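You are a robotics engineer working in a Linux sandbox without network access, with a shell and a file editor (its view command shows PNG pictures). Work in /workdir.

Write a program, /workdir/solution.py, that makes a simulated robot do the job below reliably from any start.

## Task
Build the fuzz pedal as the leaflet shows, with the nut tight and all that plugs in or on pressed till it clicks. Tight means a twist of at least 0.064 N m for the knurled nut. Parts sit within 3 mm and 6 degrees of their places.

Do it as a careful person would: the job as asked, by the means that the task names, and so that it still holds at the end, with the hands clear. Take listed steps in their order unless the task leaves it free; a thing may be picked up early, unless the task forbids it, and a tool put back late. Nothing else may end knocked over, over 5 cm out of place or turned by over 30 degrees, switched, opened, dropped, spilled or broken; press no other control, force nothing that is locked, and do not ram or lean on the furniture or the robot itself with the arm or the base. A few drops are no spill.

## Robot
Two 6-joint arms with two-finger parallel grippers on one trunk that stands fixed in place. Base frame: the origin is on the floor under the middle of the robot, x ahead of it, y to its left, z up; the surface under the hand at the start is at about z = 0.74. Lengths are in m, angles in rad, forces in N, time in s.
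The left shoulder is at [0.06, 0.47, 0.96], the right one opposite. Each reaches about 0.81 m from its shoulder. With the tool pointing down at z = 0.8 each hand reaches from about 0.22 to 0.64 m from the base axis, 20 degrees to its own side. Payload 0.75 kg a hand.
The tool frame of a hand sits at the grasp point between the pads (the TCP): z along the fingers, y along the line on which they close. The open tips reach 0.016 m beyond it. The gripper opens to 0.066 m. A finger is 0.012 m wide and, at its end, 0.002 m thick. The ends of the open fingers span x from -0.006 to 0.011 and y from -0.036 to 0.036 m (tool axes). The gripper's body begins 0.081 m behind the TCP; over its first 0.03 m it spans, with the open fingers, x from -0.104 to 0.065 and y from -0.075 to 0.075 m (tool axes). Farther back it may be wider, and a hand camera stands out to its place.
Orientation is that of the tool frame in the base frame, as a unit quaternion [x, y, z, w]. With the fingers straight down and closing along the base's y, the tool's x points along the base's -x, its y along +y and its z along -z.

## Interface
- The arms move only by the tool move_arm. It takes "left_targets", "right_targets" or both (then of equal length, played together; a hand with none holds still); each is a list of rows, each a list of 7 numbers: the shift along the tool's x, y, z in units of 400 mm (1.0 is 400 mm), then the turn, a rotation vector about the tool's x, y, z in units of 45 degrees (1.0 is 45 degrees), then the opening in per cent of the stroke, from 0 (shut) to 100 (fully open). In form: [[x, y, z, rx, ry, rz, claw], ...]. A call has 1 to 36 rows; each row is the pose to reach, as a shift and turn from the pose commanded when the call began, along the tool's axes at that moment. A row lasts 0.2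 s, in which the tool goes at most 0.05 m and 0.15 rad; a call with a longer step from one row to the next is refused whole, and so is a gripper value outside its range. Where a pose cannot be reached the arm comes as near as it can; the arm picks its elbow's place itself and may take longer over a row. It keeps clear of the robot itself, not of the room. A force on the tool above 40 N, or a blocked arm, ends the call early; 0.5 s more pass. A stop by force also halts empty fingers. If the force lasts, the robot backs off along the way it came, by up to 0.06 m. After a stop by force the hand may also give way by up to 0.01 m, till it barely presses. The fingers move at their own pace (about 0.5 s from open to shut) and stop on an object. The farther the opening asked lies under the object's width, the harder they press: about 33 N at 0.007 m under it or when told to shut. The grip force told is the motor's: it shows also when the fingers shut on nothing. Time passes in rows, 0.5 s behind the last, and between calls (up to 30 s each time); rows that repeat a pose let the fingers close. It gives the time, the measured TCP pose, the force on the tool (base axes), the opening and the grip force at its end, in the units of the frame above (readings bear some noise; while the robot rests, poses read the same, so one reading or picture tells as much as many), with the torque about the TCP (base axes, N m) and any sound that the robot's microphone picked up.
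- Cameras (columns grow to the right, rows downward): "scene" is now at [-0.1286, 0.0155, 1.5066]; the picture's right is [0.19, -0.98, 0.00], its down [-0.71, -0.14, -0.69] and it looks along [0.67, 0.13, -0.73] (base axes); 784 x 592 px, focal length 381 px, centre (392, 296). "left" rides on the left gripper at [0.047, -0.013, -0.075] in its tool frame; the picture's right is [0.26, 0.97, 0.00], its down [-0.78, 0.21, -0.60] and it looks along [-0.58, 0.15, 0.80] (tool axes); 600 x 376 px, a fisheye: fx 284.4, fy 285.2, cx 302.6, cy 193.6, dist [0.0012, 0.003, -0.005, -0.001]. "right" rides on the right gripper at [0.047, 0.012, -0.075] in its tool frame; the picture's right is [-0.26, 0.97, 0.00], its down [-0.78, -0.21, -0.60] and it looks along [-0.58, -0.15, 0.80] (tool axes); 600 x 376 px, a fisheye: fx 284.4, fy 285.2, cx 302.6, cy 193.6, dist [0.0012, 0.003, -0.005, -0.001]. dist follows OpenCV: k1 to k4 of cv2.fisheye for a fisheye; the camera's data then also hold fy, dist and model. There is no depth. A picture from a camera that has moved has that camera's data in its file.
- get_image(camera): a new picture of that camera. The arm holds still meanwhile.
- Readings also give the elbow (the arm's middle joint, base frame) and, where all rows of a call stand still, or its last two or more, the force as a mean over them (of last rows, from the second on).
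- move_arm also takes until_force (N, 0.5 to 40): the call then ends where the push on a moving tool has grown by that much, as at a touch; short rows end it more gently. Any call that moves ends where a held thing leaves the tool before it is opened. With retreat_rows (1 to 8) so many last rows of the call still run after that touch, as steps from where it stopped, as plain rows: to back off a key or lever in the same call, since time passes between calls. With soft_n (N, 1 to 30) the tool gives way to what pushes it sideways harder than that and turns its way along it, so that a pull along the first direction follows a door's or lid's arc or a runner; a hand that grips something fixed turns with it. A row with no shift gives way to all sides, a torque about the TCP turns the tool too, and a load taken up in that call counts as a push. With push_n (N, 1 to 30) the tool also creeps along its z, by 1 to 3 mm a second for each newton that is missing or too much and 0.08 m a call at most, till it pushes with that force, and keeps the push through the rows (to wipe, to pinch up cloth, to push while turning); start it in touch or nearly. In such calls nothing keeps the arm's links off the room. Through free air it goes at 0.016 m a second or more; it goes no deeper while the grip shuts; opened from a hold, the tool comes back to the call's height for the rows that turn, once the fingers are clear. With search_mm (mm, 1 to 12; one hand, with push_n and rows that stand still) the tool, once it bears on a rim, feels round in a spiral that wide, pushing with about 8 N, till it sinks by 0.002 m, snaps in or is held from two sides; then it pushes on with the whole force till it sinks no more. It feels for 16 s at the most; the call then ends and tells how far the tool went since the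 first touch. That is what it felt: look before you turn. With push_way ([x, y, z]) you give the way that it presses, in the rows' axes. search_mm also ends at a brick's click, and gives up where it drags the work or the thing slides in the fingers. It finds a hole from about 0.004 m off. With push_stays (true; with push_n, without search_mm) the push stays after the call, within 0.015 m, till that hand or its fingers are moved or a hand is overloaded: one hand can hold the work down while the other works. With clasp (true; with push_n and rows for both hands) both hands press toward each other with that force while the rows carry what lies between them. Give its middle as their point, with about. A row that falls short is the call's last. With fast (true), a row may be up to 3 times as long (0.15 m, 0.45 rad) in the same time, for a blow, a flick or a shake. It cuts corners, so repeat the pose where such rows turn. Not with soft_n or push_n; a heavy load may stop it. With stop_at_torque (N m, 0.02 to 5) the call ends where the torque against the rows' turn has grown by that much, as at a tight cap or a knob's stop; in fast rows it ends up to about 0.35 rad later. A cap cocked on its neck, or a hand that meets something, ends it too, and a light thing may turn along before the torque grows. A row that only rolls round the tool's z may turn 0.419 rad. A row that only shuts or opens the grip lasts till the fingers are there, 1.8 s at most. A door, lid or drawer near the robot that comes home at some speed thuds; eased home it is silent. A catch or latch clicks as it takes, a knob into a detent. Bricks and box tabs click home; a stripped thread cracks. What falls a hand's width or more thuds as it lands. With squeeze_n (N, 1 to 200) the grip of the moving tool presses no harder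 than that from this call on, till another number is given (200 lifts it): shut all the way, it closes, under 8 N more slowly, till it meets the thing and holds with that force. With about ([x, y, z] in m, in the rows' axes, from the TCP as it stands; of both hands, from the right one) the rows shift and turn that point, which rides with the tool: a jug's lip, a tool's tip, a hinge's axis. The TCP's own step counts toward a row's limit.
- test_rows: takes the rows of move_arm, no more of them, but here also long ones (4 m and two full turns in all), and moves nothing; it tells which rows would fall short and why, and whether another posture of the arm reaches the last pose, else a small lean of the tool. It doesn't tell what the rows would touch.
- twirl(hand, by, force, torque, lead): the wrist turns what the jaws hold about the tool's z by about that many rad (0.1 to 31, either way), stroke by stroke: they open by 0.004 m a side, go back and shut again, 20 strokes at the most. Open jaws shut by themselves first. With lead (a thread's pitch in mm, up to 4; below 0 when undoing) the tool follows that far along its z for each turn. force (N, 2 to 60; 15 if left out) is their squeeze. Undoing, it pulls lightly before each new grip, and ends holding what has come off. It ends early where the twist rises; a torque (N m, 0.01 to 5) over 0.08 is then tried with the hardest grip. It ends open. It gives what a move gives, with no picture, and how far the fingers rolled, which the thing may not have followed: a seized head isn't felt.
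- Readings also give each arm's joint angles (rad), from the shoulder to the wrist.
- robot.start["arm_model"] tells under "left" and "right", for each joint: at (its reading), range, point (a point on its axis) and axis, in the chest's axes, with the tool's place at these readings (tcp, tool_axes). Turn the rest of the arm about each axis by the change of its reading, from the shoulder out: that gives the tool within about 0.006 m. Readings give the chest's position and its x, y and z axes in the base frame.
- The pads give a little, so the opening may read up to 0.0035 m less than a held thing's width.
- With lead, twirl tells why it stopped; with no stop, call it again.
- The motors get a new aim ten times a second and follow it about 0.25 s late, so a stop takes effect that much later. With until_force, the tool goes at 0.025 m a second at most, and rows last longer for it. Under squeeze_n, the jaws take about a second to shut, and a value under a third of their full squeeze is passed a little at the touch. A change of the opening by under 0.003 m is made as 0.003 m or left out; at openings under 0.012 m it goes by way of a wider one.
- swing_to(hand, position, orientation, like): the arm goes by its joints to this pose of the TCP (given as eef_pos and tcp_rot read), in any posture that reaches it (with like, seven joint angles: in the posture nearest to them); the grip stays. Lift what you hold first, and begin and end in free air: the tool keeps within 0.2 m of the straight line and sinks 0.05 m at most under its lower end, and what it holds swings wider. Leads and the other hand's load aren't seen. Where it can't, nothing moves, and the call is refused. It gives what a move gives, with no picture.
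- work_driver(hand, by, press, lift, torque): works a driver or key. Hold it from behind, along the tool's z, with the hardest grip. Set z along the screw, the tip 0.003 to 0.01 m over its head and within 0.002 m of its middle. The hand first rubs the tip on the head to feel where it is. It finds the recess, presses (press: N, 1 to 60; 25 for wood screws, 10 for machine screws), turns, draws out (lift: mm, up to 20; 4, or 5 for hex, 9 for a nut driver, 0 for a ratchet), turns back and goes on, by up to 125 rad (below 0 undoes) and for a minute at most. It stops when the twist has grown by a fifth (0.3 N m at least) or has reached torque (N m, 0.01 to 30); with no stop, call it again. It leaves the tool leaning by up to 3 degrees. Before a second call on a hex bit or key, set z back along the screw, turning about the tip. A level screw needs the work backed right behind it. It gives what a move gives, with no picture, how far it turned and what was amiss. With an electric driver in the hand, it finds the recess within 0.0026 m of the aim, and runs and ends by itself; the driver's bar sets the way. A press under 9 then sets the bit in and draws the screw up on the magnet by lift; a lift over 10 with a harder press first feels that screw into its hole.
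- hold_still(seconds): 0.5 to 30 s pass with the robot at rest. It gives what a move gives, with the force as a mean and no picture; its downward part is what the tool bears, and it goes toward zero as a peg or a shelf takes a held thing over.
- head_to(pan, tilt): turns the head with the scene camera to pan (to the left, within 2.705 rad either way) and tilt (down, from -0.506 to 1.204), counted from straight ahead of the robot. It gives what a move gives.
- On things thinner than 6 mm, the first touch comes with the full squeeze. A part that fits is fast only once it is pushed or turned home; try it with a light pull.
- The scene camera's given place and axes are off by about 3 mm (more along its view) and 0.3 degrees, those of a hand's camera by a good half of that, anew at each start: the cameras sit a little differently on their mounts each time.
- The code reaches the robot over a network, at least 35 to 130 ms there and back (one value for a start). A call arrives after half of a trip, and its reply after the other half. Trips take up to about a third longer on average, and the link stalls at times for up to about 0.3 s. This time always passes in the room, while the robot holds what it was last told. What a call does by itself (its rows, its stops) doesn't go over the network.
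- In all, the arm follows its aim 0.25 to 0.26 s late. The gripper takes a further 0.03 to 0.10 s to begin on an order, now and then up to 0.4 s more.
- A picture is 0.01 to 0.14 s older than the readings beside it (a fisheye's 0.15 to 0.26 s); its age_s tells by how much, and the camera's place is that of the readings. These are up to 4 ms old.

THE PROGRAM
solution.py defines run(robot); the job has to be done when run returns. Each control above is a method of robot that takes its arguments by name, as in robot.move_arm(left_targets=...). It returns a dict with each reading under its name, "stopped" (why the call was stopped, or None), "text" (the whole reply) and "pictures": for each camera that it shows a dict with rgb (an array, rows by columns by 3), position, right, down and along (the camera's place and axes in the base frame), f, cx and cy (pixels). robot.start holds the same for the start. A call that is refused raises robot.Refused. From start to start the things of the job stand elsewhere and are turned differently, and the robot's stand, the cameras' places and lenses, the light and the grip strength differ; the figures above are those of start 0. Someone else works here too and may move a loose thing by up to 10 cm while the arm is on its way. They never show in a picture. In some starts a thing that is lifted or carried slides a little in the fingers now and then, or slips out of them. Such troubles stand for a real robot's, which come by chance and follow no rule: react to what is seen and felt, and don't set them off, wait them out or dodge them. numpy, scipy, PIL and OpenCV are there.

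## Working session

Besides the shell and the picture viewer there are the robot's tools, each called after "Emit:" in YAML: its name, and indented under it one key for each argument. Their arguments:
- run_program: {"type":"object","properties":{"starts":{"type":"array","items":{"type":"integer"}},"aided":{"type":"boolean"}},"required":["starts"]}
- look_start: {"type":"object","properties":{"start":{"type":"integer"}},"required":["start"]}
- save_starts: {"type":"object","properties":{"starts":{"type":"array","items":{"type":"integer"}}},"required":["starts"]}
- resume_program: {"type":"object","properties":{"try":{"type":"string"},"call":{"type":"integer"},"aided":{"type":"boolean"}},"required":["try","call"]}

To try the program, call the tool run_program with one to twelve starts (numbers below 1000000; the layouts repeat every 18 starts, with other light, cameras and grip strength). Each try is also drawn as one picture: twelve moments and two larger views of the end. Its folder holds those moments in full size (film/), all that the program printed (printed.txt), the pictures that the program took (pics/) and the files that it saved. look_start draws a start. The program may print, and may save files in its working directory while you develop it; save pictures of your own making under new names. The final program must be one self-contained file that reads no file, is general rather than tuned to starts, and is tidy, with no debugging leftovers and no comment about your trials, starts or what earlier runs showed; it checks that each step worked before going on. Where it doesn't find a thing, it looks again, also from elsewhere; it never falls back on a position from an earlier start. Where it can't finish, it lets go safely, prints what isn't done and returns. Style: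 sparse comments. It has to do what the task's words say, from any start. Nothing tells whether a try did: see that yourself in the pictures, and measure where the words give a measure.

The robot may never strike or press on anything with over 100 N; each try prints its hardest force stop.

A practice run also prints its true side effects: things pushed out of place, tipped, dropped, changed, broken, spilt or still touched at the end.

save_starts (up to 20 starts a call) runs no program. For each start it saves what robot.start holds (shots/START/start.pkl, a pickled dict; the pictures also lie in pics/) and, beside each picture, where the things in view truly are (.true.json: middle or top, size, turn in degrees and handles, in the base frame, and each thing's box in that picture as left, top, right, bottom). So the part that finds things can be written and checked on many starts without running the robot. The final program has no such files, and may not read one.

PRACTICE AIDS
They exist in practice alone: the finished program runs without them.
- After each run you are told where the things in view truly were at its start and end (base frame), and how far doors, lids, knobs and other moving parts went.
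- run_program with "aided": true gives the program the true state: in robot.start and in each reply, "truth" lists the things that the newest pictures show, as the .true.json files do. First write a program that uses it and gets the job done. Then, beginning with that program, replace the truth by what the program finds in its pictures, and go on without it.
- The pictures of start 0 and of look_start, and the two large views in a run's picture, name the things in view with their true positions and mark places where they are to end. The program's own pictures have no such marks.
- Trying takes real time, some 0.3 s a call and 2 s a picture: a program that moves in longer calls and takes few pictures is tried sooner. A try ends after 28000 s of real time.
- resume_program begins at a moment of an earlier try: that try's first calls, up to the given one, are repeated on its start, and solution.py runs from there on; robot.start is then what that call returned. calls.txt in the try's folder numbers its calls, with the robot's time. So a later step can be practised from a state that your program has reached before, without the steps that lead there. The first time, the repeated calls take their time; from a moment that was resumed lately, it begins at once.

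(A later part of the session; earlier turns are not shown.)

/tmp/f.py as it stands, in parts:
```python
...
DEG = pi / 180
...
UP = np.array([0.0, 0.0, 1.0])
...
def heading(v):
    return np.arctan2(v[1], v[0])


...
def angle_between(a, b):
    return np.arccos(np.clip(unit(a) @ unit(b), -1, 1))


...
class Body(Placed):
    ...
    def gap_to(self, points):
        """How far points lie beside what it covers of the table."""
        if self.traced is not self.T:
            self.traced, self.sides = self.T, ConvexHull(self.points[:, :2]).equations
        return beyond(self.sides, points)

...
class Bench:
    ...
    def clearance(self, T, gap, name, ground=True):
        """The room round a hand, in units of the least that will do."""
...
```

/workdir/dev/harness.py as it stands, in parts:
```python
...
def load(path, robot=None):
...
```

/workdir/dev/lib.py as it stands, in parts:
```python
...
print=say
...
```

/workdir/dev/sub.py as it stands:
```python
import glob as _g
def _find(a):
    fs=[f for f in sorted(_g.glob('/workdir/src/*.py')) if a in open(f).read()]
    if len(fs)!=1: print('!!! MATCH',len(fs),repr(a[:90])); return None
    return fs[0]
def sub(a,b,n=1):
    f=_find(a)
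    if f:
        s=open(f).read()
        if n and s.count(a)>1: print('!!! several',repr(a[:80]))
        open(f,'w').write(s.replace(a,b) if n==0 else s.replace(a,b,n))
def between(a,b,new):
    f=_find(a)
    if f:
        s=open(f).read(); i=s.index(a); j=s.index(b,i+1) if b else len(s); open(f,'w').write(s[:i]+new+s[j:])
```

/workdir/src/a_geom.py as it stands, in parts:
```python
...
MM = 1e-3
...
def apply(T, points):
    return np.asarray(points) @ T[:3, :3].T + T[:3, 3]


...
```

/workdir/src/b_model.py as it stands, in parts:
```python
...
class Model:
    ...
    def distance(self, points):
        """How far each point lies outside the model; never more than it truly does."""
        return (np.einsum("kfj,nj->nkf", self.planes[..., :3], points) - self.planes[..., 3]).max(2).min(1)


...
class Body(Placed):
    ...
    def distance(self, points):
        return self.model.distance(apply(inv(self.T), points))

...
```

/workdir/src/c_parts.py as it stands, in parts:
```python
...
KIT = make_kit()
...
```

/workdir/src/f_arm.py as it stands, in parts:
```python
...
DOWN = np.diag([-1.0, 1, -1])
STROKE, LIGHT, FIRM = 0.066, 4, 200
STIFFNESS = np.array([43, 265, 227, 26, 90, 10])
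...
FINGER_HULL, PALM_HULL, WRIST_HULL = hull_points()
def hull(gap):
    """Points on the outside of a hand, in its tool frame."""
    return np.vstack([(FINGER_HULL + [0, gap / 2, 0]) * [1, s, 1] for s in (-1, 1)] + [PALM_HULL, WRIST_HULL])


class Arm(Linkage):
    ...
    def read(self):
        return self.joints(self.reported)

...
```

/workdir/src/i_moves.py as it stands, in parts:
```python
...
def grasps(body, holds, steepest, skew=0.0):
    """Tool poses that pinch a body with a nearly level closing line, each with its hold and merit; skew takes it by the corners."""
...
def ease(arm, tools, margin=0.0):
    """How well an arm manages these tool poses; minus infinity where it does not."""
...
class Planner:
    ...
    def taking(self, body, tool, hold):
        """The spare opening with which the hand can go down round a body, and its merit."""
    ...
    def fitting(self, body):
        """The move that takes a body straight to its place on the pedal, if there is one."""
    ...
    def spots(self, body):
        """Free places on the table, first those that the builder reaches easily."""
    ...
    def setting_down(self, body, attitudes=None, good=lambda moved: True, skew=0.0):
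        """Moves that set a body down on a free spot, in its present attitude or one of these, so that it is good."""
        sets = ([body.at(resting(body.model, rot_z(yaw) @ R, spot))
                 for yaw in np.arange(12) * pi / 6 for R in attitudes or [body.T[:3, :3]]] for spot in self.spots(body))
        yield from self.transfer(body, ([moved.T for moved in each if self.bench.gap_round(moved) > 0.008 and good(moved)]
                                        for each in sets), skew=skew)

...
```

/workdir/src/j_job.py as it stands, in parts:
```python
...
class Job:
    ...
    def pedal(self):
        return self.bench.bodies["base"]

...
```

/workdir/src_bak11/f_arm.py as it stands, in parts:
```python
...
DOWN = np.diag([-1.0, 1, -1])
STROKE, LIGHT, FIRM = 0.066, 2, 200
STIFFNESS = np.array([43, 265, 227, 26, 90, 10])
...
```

View /workdir/runs/080_start190/film.png

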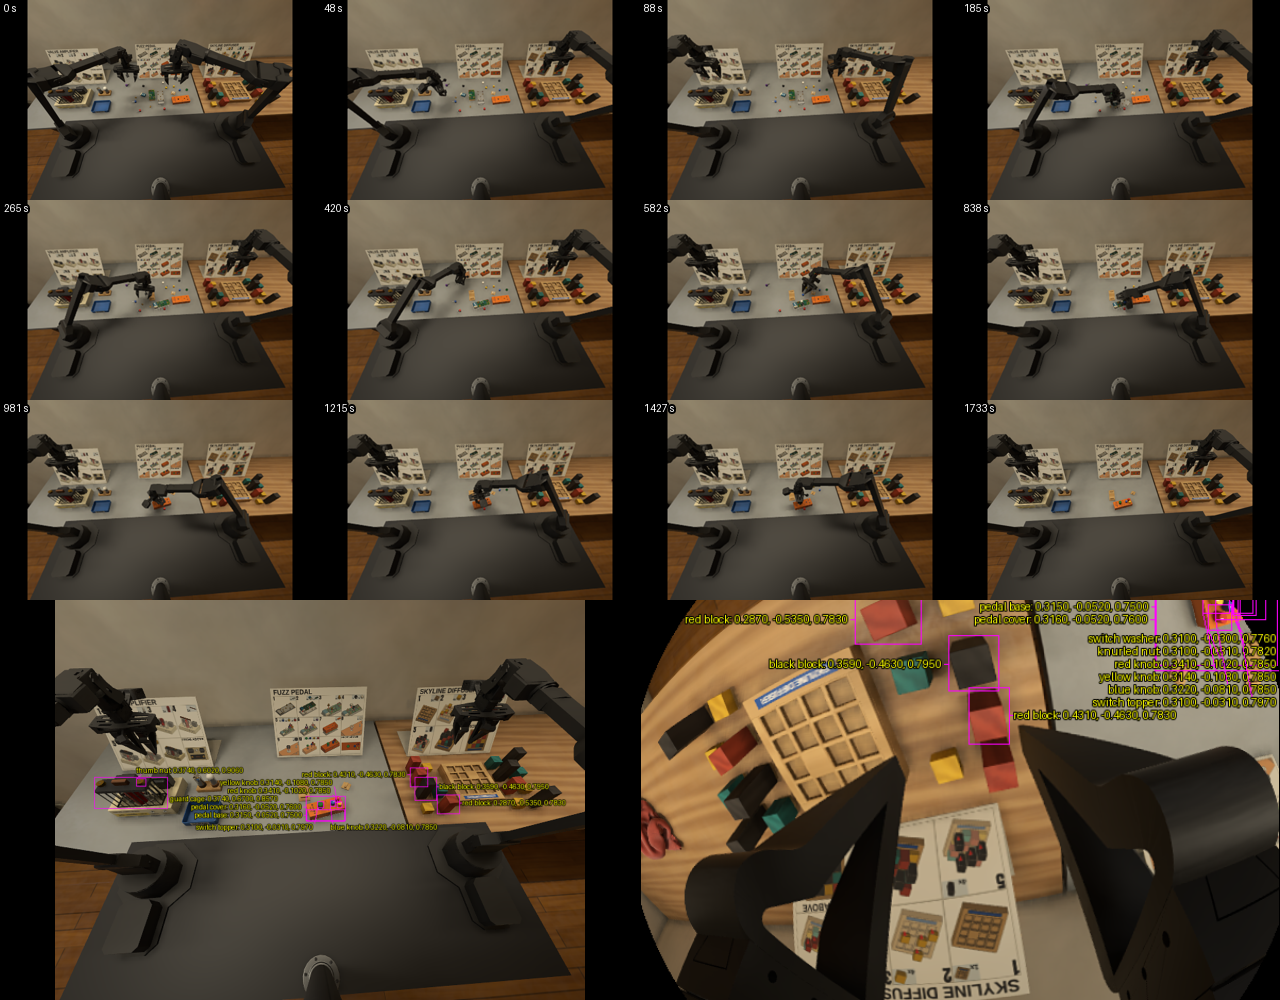

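```bash
cd /workdir && cat dev/harness.py; cat dev/rs.sh; ls runs/080_start190 | head -40; sed -n 48,66p src/i_moves.py; cat src/h_plan.py
```

```text
# ================= development harness =================
import pickle, os, time, io
np.set_printoptions(precision=2, suppress=True, linewidth=200)
BORING = ("left_", "right_", "chest", "head", "time_s", "left joints", "right joints")


say = print
if "draw" not in globals():
    LOGFILE = open("log.txt", "w", buffering=1)

    def print(*a):
        say(*a, file=LOGFILE)


class Tap:
    def __init__(self, robot):
        self.__dict__.update(robot=robot, start=robot.start, count=0, Refused=robot.Refused, quiet=False)

    def __getattr__(self, name):
        def call(**kw):
            self.count += 1
            r = getattr(self.robot, name)(**kw)
            if name == "get_image": TRUTH[:] = r.get("truth", [])
            extra = [l for l in r["text"].split("\n") if l and not l.startswith(BORING) and (name != "get_image" or "heard" in l)]
            if extra:
                print(f"   [{self.count} {name}]", " | ".join(extra))
            return r
        return call


class Pk(pickle.Pickler):
    def persistent_id(self, o):
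        if isinstance(o, Tap): return ("robot",)
        if isinstance(o, type) and globals().get(o.__name__) is o and o.__module__ == __name__: return ("class", o.__name__)
        if isinstance(o, Model):
            for k, p in KIT.items():
                if p.model is o: return ("kit", k)
            for k, m in FINGERS.items():
                if m is o: return ("finger", k)
        if isinstance(o, np.ndarray) and o.ndim == 3 and o.dtype == np.uint8:
            if id(o) not in SAVED:
                SAVED[id(o)] = o, f"{HERE}/im{len(SAVED):04d}.png"
                cv2.imwrite(SAVED[id(o)][1], o[:, :, ::-1])
            return ("im", SAVED[id(o)][1])
        return None

    def reducer_override(self, o):
        if isinstance(o, View):
            return object.__new__, (View,), {k: v for k, v in o.__dict__.items() if k not in ("look", "clear")}
        if type(o).__module__ == __name__ and not isinstance(o, (type, Exception)) and hasattr(o, "__dict__"):
            return object.__new__, (type(o),), o.__dict__
        return NotImplemented


SAVED, HERE, LOADED = {}, os.getcwd(), {}


def dump(name, o):
    with open(name + ".pkl", "wb") as f:
        Pk(f).dump(o)


def load(path, robot=None):
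    class Un(pickle.Unpickler):
        def persistent_load(self, k):
            if k[0] == "robot": return robot
            if k[0] == "class": return globals()[k[1]]
            if k[0] == "kit": return KIT[k[1]].model
            if k[0] == "finger": return FINGERS[k[1]]
            f = k[1] if os.path.exists(k[1]) else os.path.join(os.path.dirname(path), os.path.basename(k[1]))
            if f not in LOADED:
                LOADED[f] = np.ascontiguousarray(cv2.imread(f)[:, :, ::-1]); SAVED[id(LOADED[f])] = LOADED[f], f
            return LOADED[f]
    return Un(open(path, "rb")).load()


def checkpoint(job, tag=""):
    n = job.arms[0].robot.count
    dump(f"ck{n}", job)
    print(f"== checkpoint {n} {tag} t={job.arms[0].readings['time_s']} real={time.time() - T0:.0f}")


def resume(robot, path):
    tap = Tap(robot)
    tap.count = int(path.split("ck")[-1][:-4])
    return load(path, tap)


T0 = time.time()
NOTES, TRUTH = [], []


def note(tag, view, bodies, scene, score, d):
    print(f"  note {len(NOTES)} {tag} {bodies[0].name} score {score:.2f} d", d[:3] * 1e3, d[3:] / DEG)
    NOTES.append((tag, copy.copy(view), [b.at(b.T) for b in bodies], [b.at(b.T) for b in scene], score))
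    dump(f"note{len(NOTES) - 1}", NOTES[-1])
    if TRUTH: pickle.dump(TRUTH, open(f"truth{len(NOTES) - 1}.pkl", "wb"))
    NOTES[-1] = None



LOG, plain_send = [], Arm.send


def logged_send(self, aims, **options):
    text = plain_send(self, aims, **options)
    LOG.append((self.hand, self.aim_known and not options, self.aim, self.read, self.reading("ft_force"), self.reading("moment"), self.lean.copy()))
    pickle.dump(LOG, open("log.pkl", "wb"))
    return text


Arm.send = logged_send


#!/bin/bash
# rs.sh RUNDIRPREFIX CALL [LASTPART]
cd /workdir; R=$(ls -d runs/$1*); (cat dev/x8.py; cat <<EOT
LAST='$3'
def start(robot):
    job=resume(robot,'/workdir/$R/ck$2.pkl'); job.planner.parts.update({k:v for k,v in KIT.items() if k!='base'})
    for b in job.bench.others('base'):
        if b.name in KIT: b.model=KIT[b.name].model
    return job
EOT
) > dev/x9.py; dev/build.sh dev/x9.py
calls.txt
ck100.pkl
ck142.pkl
ck188.pkl
ck238.pkl
ck262.pkl
ck329.pkl
ck379.pkl
ck428.pkl
ck478.pkl
ck530.pkl
ck559.pkl
ck586.pkl
ck59.pkl
ck608.pkl
ck73.pkl
ck825.pkl
ck868.pkl
ck904.pkl
ck942.pkl
ck982.pkl
film
film.png
im0000.png
im0001.png
im0002.png
im0003.png
im0004.png
im0005.png
im0006.png
im0007.png
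im0008.png
im0009.png
im0010.png
im0011.png
im0012.png
im0013.png
im0014.png
im0015.png
im0016.png
    leeway = np.minimum(arm.leeway(tools), arm.leeway(higher))
    wrists = (tools[:, :3, :3] @ WRIST_HULL.T + tools[:, :3, 3:]).transpose(0, 2, 1)
    clear = (wrists[..., 2] > floor(wrists) + 3 * MM).all(1)
    return np.where((leeway > margin) & clear, np.minimum(leeway / 0.3, 1) - 2 * (1 + tools[:, 2, 2]), -np.inf)


class Planner:
    """Chooses arms, grasps and places to set things down."""

    def __init__(self, bench, arms):
        self.bench, self.arms, self.builder, self.parts = bench, arms, None, dict(KIT)

    def taking(self, body, tool, hold):
        """The spare opening with which the hand can go down round a body, and its merit."""
        if body.distance(apply(tool, hull(hold.width + 1.2 * MM)[:2 * len(FINGER_HULL)])).min() < 0:
            return 0, -np.inf
        for spare, merit in ((12 * MM, 0), (8 * MM, -0.3), (5 * MM, -0.8)):
            spare = min(spare, STROKE - hold.width)
            clearance = min(self.bench.clearance(tool, hold.width + s, body.name) for s in (0, spare))


# ---------------------------------------------------------------- planning

CORE = np.array([[0.3, -0.2], [0.3, 0.2], [0.58, 0.2], [0.58, -0.2]])
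LET_GO, SKEWS = 4 * MM, (0, 15 * DEG, 32 * DEG)


def floor(points):
    """The height of the table, or of the robot's own deck."""
    return np.where(points[..., 0] < 0.19, 0.85, TABLE)


class Bench:
    """What stands on the table, and the room that it leaves."""

    def __init__(self):
        self.bodies, self.missing, self.reserved = {}, {}, []
        self.fence, self.far, self.daring = ConvexHull(CORE), 0.6, 0.0

    def adopt(self, body, views):
        """Notes a part that these views show, and its stand if it lies on one."""
        name, scene = body.name, [other for other in self.others() if not other.name.startswith(body.name)]
        orient(best_views(views, body.centre, scene, 5, views), body, scene)
        if name in STANDS and len(body.model.prisms) > len(KIT[name].model.prisms):
            self.bodies[f"{name} stand"], body.model = Body(f"{name} stand", STANDS[name], body.T), KIT[name].model
        self.bodies[name] = body
        self.missing.pop(name, None)

    def lose(self, body):
        """A body is to be looked for; till it is found, it is still avoided where it was."""
        self.missing[body.name] = body.centre

    @contextmanager
    def supposing(self, bodies):
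        real, self.bodies = self.bodies, bodies
        try:
            yield
        finally:
            self.bodies = real

    def mark_out(self):
        """The parts show how far the free table top reaches."""
        points = np.vstack([body.points[:, :2] for body in self.bodies.values()] + [self.fence.points])
        self.fence, self.far = ConvexHull(points), max(self.far, points[:, 0].max() + 8 * MM)

    def outside(self, points):
        return beyond(self.fence.equations, points)

    def ground(self, points):
        """The height to stay above: table, strange things at the sides, leaflets at the back."""
        sides = np.clip(2 * (self.outside(points) - 0.03 - self.daring), 0, 0.09) * (np.abs(points[..., 1]) > 0.2)
        return floor(points) + np.maximum(sides, 2.8 * (points[..., 0] - self.far - self.daring))

    def others(self, name=None):
        return [body for body in self.bodies.values() if body.name != name]

    def room(self, points, name, limit):
        """Each point's distance from all bodies but one, if under limit."""
        room = np.full(len(points), limit)
        for body in self.others(name):
            local = apply(inv(body.T), points)
            near = np.nonzero(((local > body.model.low - limit) & (local < body.model.high + limit)).all(1))[0]
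            if len(near):
                room[near] = np.minimum(room[near], body.model.distance(local[near]))
        return room

    def free_space(self, points, name):
        """How far places on the table are from the nearest body but one, or from its known extent."""
        return np.min([0.01 - self.outside(points)] + [body.gap_to(points) for body in self.others(name) + self.reserved], 0)

    def gap_round(self, body):
        return self.free_space(apply(body.T, body.model.lattice), body.name).min()

    def clearance(self, T, gap, name, ground=True):
        """The room round a hand, in units of the least that will do."""
        local = hull(gap)
        points = apply(T, local)
        room = self.room(points, name, 0.012)
        if ground:
            room = np.minimum(room, points[:, 2] - self.ground(points))
        return (room / (0.4 * MM + 0.035 * (FINGERTIP[2] - local[:, 2]))).min()

    def lift_needed(self, points, name, cruise=0.0):
        needed = (np.maximum(self.ground(points), TABLE + cruise) - points[:, 2]).max()
        for body in self.others(name):
            near = body.gap_to(points) < 0.018
            if near.any():
                needed = max(needed, body.points[:, 2].max() - points[near, 2].min())
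        return max(needed + 0.015, 0.0)

    def travel(self, arm, T):
        """Up, across over everything on the way, and straight down to T; a load is carried low."""
        points, name = hull(max(arm.opening, arm.gap))[::3], arm.load and arm.load.name
        cruise = 0.05 if self.missing or not arm.load else 0.0
        if arm.load:
            points = np.vstack([points, arm.load.points, apply(arm.load.T, arm.load.model.lattice)])

        def lifted(T):
            return raised(T, self.lift_needed(apply(T, points), name, cruise))

        start, end = lifted(arm.tool), lifted(T)
        if not arm.aim_known:
            arm.line(start, learn=0)
            arm.anchor()
        poses = arm.route(start, end)
        lifts = ndimage.maximum_filter1d([self.lift_needed(apply(P, points), name, cruise) for P in poses], 5)
        poses = [raised(P, lift) for P, lift in zip(poses, ndimage.uniform_filter1d(lifts, 3))]
        legs = [arm.straight(arm.tool, poses[0]), arm.joints(poses), arm.straight(poses[-1], T)]
        legs = [np.clip(leg, JOINT_LOW + arm.offsets - 0.08, JOINT_HIGH + arm.offsets + 0.04) for leg in legs]
        arm.follow([q for leg, stride in zip(legs, (0.025, 0.035, 0.025)) for q in arm.paced(leg, stride)])
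```

```bash
cd /workdir && cat dev/tplan.py | head -30; cat dev/lib.py | head -30; cat > dev/v1.py <<'EOF'
import glob, sys
draw = None
exec("".join(open(f).read() for f in sorted(glob.glob('/workdir/src/*.py'))) + open('/workdir/dev/harness.py').read())
class R: pass
job = load('/workdir/runs/080_start190/ck942.pkl', None)
job.planner.parts.update({k:v for k,v in KIT.items() if k!='base'})
pl, b = job.planner, job.bench.bodies['red knob']
print(b.T, job.pedal.T, job.pedal.gap_to(b.points).min(), pl.builder.hand)
for daring in (0, 0.06):
    job.bench.daring = daring
    t = time.time(); m = pl.fitting(b); print('fitting', m, time.time() - t)
    opts = grasps(b, KIT['red knob'].holds, pi)
    tools = np.array([o[0] for o in opts])
    for arm in job.arms:
        e = ease(arm, tools)
        ok = [(round(angle_between(o[0][:3,2], -UP)/DEG), round(heading(o[0][:3,1])/DEG), round(x,2), pl.taking(b, *o[:2])) for o, x in zip(opts, e) if x > -np.inf and pl.taking(b, *o[:2])[0]]
        print(arm.hand, len(opts), ok)
    print('spots', len(pl.spots(b)))
    t = time.time(); m = next(pl.setting_down(b), None); print('setdown', m, time.time() - t)
EOF
timeout 550 python3 dev/v1.py
```

```text
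exec(open('/workdir/dev/L2.py').read())
def layout(n):
    B=Bench(); TT,O=pickle.load(open('/workdir/cache/benches.pkl','rb'))[n]
    for k,T in TT.items(): B.bodies[k]=Body(k,KIT[k].model if k in KIT else STANDS[k.split()[0]],T)
    B.mark_out(); A=[Linkage(h,NOM[h]) for h in HANDS]
    for a in A: a.offsets=O[a.hand]
    return B,Planner(B,A)
def desc(m):
    a,b=m.body.T@m.grasp,m.goal@m.grasp; t=lambda T:angle_between(T[:3,2],-UP)/DEG
    return f"{m.arm.hand[0]}{t(a):.0f}>{t(b):.0f}"+(f"~{m.spare*1e3:.0f}" if m.spare<.01 else '')
def why(P,b):
    o=grasps(b,P.parts[b.name].holds,pi); tools=np.array([t for t,_,_ in o]); r=[]
    for a in P.arms:
        e=ease(a,tools); ok=np.nonzero(e>-np.inf)[0]; tk=[i for i in ok if P.taking(b,tools[i],o[i][1])[0]]
        r.append(f"{a.hand[0]} reach {len(ok)} take {len(tk)} tilts {sorted({round(angle_between(-tools[i][:3,2],b.T[:3,2])/DEG) for i in tk})}")
    return f"FAIL{b.centre[:2]} up {b.T[2,2]:.1f} gap {P.bench.gap_round(b)*1e3:.0f} far {P.bench.far:.2f} {r} spots {len(P.spots(b))}"
if __name__=='__main__':
  for n in map(int,sys.argv[1:]):
    B,P=layout(n); out=[]; t0=time.time(); moves=0
    try:
        for i in range(6):
            m=P.workplace()[1]
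            if not m: break
            out.append(m.body.name+' '+desc(m)); B.bodies[m.body.name]=settled(m.body.at(m.goal)); moves+=1
            if m.body.name=="base": break
    except Stuck as e: print(n,e,time.time()-t0,out); continue
    t1=time.time()
    for k in ORDER:
        if k in B.bodies:
            o=[]
exec(open('/workdir/dev/pl.py').read())
print=say
def show(views,body,scene,tag):
    out=[]
    for v in views:
        o=Outline(v,body,scene+[body])
        if len(o.uv): o.match(1.5)
        s=float(np.clip(260*.42*np.linalg.norm(body.centre-v.T[:3,3])/285/max(body.model.radius,.022),.6,3))
        out.append(text(draw(v,[o],s,(v.project(body.centre),260,260)),tag))
    return (out+[out[0]*0]*3)[:3]
def case(views,name,place,scene,part=None):
    t=time.time(); score,body=find_lost(views,name,part or KIT[name],np.array(place),scene,[],False)
    say(name,round(score,2),round(time.time()-t,1),'s',body and (body.centre,body.T[2,:3],body.perched))
    return show(views[-3:],body,scene,f'{name} {score:.2f}') if body else []
def seek_at(run,k): return load(glob.glob(f'/workdir/runs/{run}*')[0]+f'/seek{k}.pkl')
def mark(v,place,w=400):
    im=np.ascontiguousarray(v.raw[:,:,::-1]); cv2.circle(im,tuple(int(x) for x in v.project(place)),14,(0,0,255),1)
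    return cv2.resize(im,(w,int(w*376/600)))
def job_with(run,k):
    job=job_at(run); n=noted(run,k); job.bench.bodies={b.name:b for b in n[3]+n[2]}; return job,n[2][0]
[[ 1.    0.02  0.    0.28]
 [-0.02  1.   -0.   -0.06]
 [-0.    0.    1.    0.74]
 [ 0.    0.    0.    1.  ]] [[-0.97  0.24 -0.01  0.32]
 [-0.24 -0.97  0.   -0.05]
 [-0.01  0.    1.    0.74]
 [ 0.    0.    0.    1.  ]] 0.0010200688841561223 right
fitting None 6.289529085159302
left 1080 []
right 1080 []
spots 127
setdown None 16.44477391242981
fitting None 5.861247301101685
left 1080 []
right 1080 []
spots 127
setdown None 19.00193977355957
```

```bash
cd /workdir && cat > dev/p1.py <<'EOF'
exec(open('/workdir/dev/sub.py').read())
sub("STROKE, LIGHT, FIRM = 0.066, 4, 200", "STROKE, LIGHT, FIRM = 0.066, 2, 200")
sub('''        if body.distance(apply(tool, hull(hold.width + 1.2 * MM)[:2 * len(FINGER_HULL)])).min() < 0:
            return 0, -np.inf
''', '''        shut = self.bench.clearance(tool, hold.width, body.name)
        if shut < 1 or body.distance(apply(tool, hull(hold.width + 1.2 * MM)[:2 * len(FINGER_HULL)])).min() < 0:
            return 0, -np.inf
''')
sub('''clearance = min(self.bench.clearance(tool, hold.width + s, body.name) for s in (0, spare))''',
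    '''clearance = min(shut, self.bench.clearance(tool, hold.width + spare, body.name))''')
EOF
python3 dev/p1.py; timeout 550 python3 dev/v1.py | tail -10; cat src/a_geom.py src/b_model.py
```

```text
fitting None 0.9212853908538818
left 1080 []
right 1080 []
spots 127
setdown None 2.9246671199798584
fitting None 1.174394130706787
left 1080 []
right 1080 []
spots 127
setdown None 2.900790214538574
"""Builds the fuzz pedal with two arms, steering by models of the parts fitted to the camera pictures."""
import copy
import itertools
import re
from contextlib import contextmanager, suppress
from functools import cache, cached_property
from math import atan2, cos, hypot, pi, sin
from operator import itemgetter

import cv2
import numpy as np
from scipy import ndimage
from scipy.spatial import ConvexHull
from scipy.spatial.transform import Rotation

MM = 1e-3
DEG = pi / 180
TABLE = 0.74
UP = np.array([0.0, 0.0, 1.0])
HANDS = ("left", "right")
SCORE = itemgetter(0)


# ---------------------------------------------------------------- geometry

def unit(v):
    v = np.asarray(v, float)
    return v / (np.linalg.norm(v, axis=-1, keepdims=True) + 1e-12)


def rot(v):
    return cv2.Rodrigues(np.array(v, float))[0]


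def rotvec(R):
    return Rotation.from_matrix(R).as_rotvec()


def rot_x(a):
    return np.array([[1, 0, 0], [0, cos(a), -sin(a)], [0, sin(a), cos(a)]])


def rot_y(a):
    return np.array([[cos(a), 0, sin(a)], [0, 1, 0], [-sin(a), 0, cos(a)]])


def rot_z(a):
    return np.array([[cos(a), -sin(a), 0], [sin(a), cos(a), 0], [0, 0, 1]])


def pose(p=(0, 0, 0), R=np.eye(3)):
    T = np.eye(4)
    T[:3, :3], T[:3, 3] = R, p
    return T


def inv(T):
    return pose(-T[:3, :3].T @ T[:3, 3], T[:3, :3].T)


def apply(T, points):
    return np.asarray(points) @ T[:3, :3].T + T[:3, 3]


def nudge(T, d):
    """T shifted by d[:3] and turned by d[3:] about its own origin, in the parent's axes."""
    return pose(T[:3, 3] + d[:3], rot(d[3:]) @ T[:3, :3])


def offset(T, ref):
    """The nudge that takes ref to T."""
    return np.r_[T[:3, 3] - ref[:3, 3], rotvec(T[:3, :3] @ ref[:3, :3].T)]


def raised(T, dz):
    return nudge(T, np.array([0, 0, dz, 0, 0, 0]))


def withdrawn(T, distance):
    """A tool pose moved upward in the plane of its pads."""
    return nudge(T, np.r_[unit(UP - T[:3, 1] * T[2, 1]) * distance, 0, 0, 0])


def grid(*axes):
    return np.stack(np.meshgrid(*axes), -1).reshape(-1, len(axes))


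def beyond(sides, points):
    """How far points lie outside the sides of a level convex hull."""
    if points.size > 1e5:
        return np.concatenate([beyond(sides, half) for half in np.array_split(points, 2)])
    return (points[..., :2] @ sides[:, :2].T + sides[:, 2]).max(-1)


def heading(v):
    return np.arctan2(v[1], v[0])


def wrap(a):
    return (a + pi) % (2 * pi) - pi


def ramp(x, low, high):
    return np.clip((x - low) / (high - low), 0, 1)


def angle_between(a, b):
    return np.arccos(np.clip(unit(a) @ unit(b), -1, 1))


def uprighting(v):
    """The least turn that makes v point up."""
    return rot(unit(np.cross(v, UP)) * angle_between(v, UP))


# ---------------------------------------------------------------- solid models (mm)

PALETTE = {
    "table": (130, 130, 130), "finger": (28, 26, 24), "black": (38, 38, 40), "white": (200, 197, 188),
    "steel": (140, 138, 136), "plate": (120, 118, 116), "hole": (60, 60, 60), "red": (160, 42, 36),
    "yellow": (180, 140, 35), "blue": (47, 73, 155), "purple": (95, 55, 135), "green": (35, 140, 60),
    "board": (45, 100, 58), "gold": (165, 125, 55), "brass": (160, 115, 35), "orange": (205, 100, 40),
    "teal": (32, 85, 122), "cream": (175, 165, 140), "wood": (165, 125, 80), "gap": (110, 110, 110)}
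COLOURS = list(PALETTE)


class Prism:
    """A convex solid between two polygons; trust weighs its outline in fits."""

    def __init__(self, low, high, colour, trust=1.0, creases=False, rounding=0.0):
        n = len(low)
        self.colour, self.trust, self.creases, self.rounding = colour, trust, creases, rounding * MM
        self.points = np.vstack([low, high]) * MM
        faces = [[i, (i + 1) % n, (i + 1) % n + n, i + n] for i in range(n)] + [range(n), range(n, 2 * n)]
        self.centre = self.points.mean(0)
        self.radius = np.linalg.norm(self.points - self.centre, axis=1).max()
        planes = []
        for face in faces:
            ring = self.points[list(face)]
            middle = ring.mean(0)
            normal = unit(np.cross(ring - middle, np.roll(ring, -1, 0) - middle).sum(0) / MM ** 2)
            normal *= np.sign(normal @ (middle - self.centre))
            planes.append([*normal, normal @ middle])
        self.planes = np.array(planes)
        self.edges = np.array([e for i in range(n) for e in (
            (i, (i + 1) % n, i, n), (i + n, (i + 1) % n + n, i, n + 1), (i, i + n, i, (i - 1) % n))])

    def moved(self, T):
        low, high = np.split(apply(T, self.points) / MM, 2)
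        return Prism(low, high, self.colour, self.trust, self.creases, self.rounding / MM)


def box(x, y, z0, z1, wx, wy, colour, **kw):
    ring = np.array([[-1, -1], [1, -1], [1, 1], [-1, 1]]) * [wx / 2, wy / 2] + [x, y]
    return Prism(np.c_[ring, [z0] * 4], np.c_[ring, [z1] * 4], colour, **kw)


def disc(x, y, z0, z1, width, colour, top=None, sides=20, turn=np.eye(3), **kw):
    a = np.arange(sides) * 2 * pi / sides
    ring = np.c_[np.cos(a), np.sin(a)] / (1 + np.cos(pi / sides))
    return Prism(np.c_[ring * width + [x, y], [z0] * sides] @ turn.T,
                 np.c_[ring * (top or width) + [x, y], [z1] * sides] @ turn.T, colour, **kw)


def frame(x, y, z0, z1, wx, wy, wall, rim, colour):
    """Four walls that narrow on the inside from wall to rim."""
    def side(k, width, z):
        a, b = (wy / 2, wx / 2) if k % 2 else (wx / 2, wy / 2)
        return np.array([[a, -b, z], [a, b, z], [a - width, b - width, z], [a - width, width - b, z]]) @ rot_z(k * pi / 2).T + [x, y, 0]

    return [Prism(side(k, wall, z0), side(k, rim, z1), colour) for k in range(4)]


class Model:
    """A set of prisms, packed for ray casting and for sampling its edges."""

    def __init__(self, prisms):
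        self.prisms = prisms
        first = np.cumsum([0] + [len(p.points) for p in prisms])
        self.points = np.vstack([p.points for p in prisms])
        self.edges = np.vstack([p.edges[:, :2] + k for p, k in zip(prisms, first)])
        self.normals = np.vstack([p.planes[p.edges[:, 2:], :3] for p in prisms])
        self.owner = np.concatenate([[i] * len(p.edges) for i, p in enumerate(prisms)])
        most = max(len(p.planes) for p in prisms)
        self.planes = np.array([np.resize(p.planes, (most, 4)) for p in prisms])
        self.centres = np.array([p.centre for p in prisms])
        self.radii = np.array([p.radius for p in prisms])
        self.colours = np.array([COLOURS.index(p.colour) for p in prisms])
        self.trust = np.array([p.trust for p in prisms])
        self.creases = np.array([p.creases for p in prisms])
        self.rounding = np.array([p.rounding for p in prisms])
        self.low, self.high = self.points.min(0), self.points.max(0)
        self.centre = (self.low + self.high) / 2
        self.radius = np.linalg.norm(self.points - self.centre, axis=1).max()
        self.large = self.radius > 0.04

    @cached_property
    def lattice(self):
        """Points that fill the model's bounding box."""
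        axes = [np.linspace(a, b, int((b - a) / 0.012) + 2) for a, b in zip(self.low, self.high)]
        return grid(*axes)

    @cached_property
    def aspects(self):
        """For directions all round, the points that show from there on an even grid, and their colours (-1: none)."""
        k = np.arange(120) + 0.5
        ways = unit(np.c_[np.cos(2.4 * k), np.sin(2.4 * k), np.tan(np.arcsin(k / 60 - 1))])
        steps = np.linspace(-1, 1, 34 if self.large else 20) * self.radius
        seen = []
        for way in ways:
            eye, across = self.centre + way, np.linalg.svd(way[None])[2][1:]
            rays = unit(grid(steps, steps) @ across - way)
            depth, prism = self.cast(eye, rays)
            seen.append(np.c_[eye + rays * np.minimum(depth, 2)[:, None], self.colours[prism]][prism >= 0])
        most = max(len(points) for points in seen)
        seen = np.array([np.r_[points, np.full((most - len(points), 4), -1)] for points in seen])
        return ways, seen[..., :3], seen[..., 3].astype(int)

    def cast(self, origin, rays):
        """Depth and prism index (-1: none) of each ray's first hit."""
        depth, index = np.full(len(rays), np.inf), np.full(len(rays), -1)
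        to = self.centres - origin
        ray, k = np.nonzero((to ** 2).sum(1) - np.maximum(rays @ to.T, 0) ** 2 < self.radii ** 2)
        if len(ray):
            gap = (self.planes[..., 3] - self.planes[..., :3] @ origin)[k]
            slope = np.einsum("nkj,nj->nk", self.planes[k, :, :3], rays[ray])
            t = gap / np.where(slope == 0, 1e-12, slope)
            enter, leave = np.where(slope < 0, t, 0).max(1), np.where(slope >= 0, t, np.inf).min(1)
            hit = np.nonzero(enter < leave)[0]
            hit = hit[np.argsort(-enter[hit])]
            depth[ray[hit]], index[ray[hit]] = enter[hit], k[hit]
        return depth, index

    def distance(self, points):
        """How far each point lies outside the model; never more than it truly does."""
        return (np.einsum("kfj,nj->nkf", self.planes[..., :3], points) - self.planes[..., 3]).max(2).min(1)


class Placed:
    def shift(self, step):
        self.T = nudge(self.T, step)


class Body(Placed):
    """A model at a pose; it is perched if it lies or leans on other things, vouched if a search has just found it there."""

    perched = vouched = False

    def __init__(self, name, model, T):
        self.name, self.model, self.T, self.traced = name, model, T, None

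    @property
    def centre(self):
        return apply(self.T, self.model.centre)

    def at(self, T):
        return Body(self.name, self.model, T)

    @property
    def points(self):
        return apply(self.T, self.model.points)

    def gap_to(self, points):
        """How far points lie beside what it covers of the table."""
        if self.traced is not self.T:
            self.traced, self.sides = self.T, ConvexHull(self.points[:, :2]).equations
        return beyond(self.sides, points)

    def distance(self, points):
        return self.model.distance(apply(inv(self.T), points))

    def top_over(self, point):
        """The highest point of the body straight over a point in it."""
        return point + UP * (0.1 - cast([self], point + 0.1 * UP, -UP[None])[0][0])


def cast(bodies, origin, rays):
    """Depth, body index and prism index of each ray's first hit."""
    depth, which, prism = np.full(len(rays), np.inf), np.full(len(rays), -1), np.full(len(rays), -1)
    for i, body in enumerate(bodies):
        to = body.centre - origin
        near = np.nonzero(to @ to - np.maximum(rays @ to, 0) ** 2 < body.model.radius ** 2)[0]
        if len(near):
            d, k = body.model.cast(apply(inv(body.T), origin), rays[near] @ body.T[:3, :3])
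            nearer = d < depth[near]
            near = near[nearer]
            depth[near], which[near], prism[near] = d[nearer], i, k[nearer]
    return depth, which, prism
```

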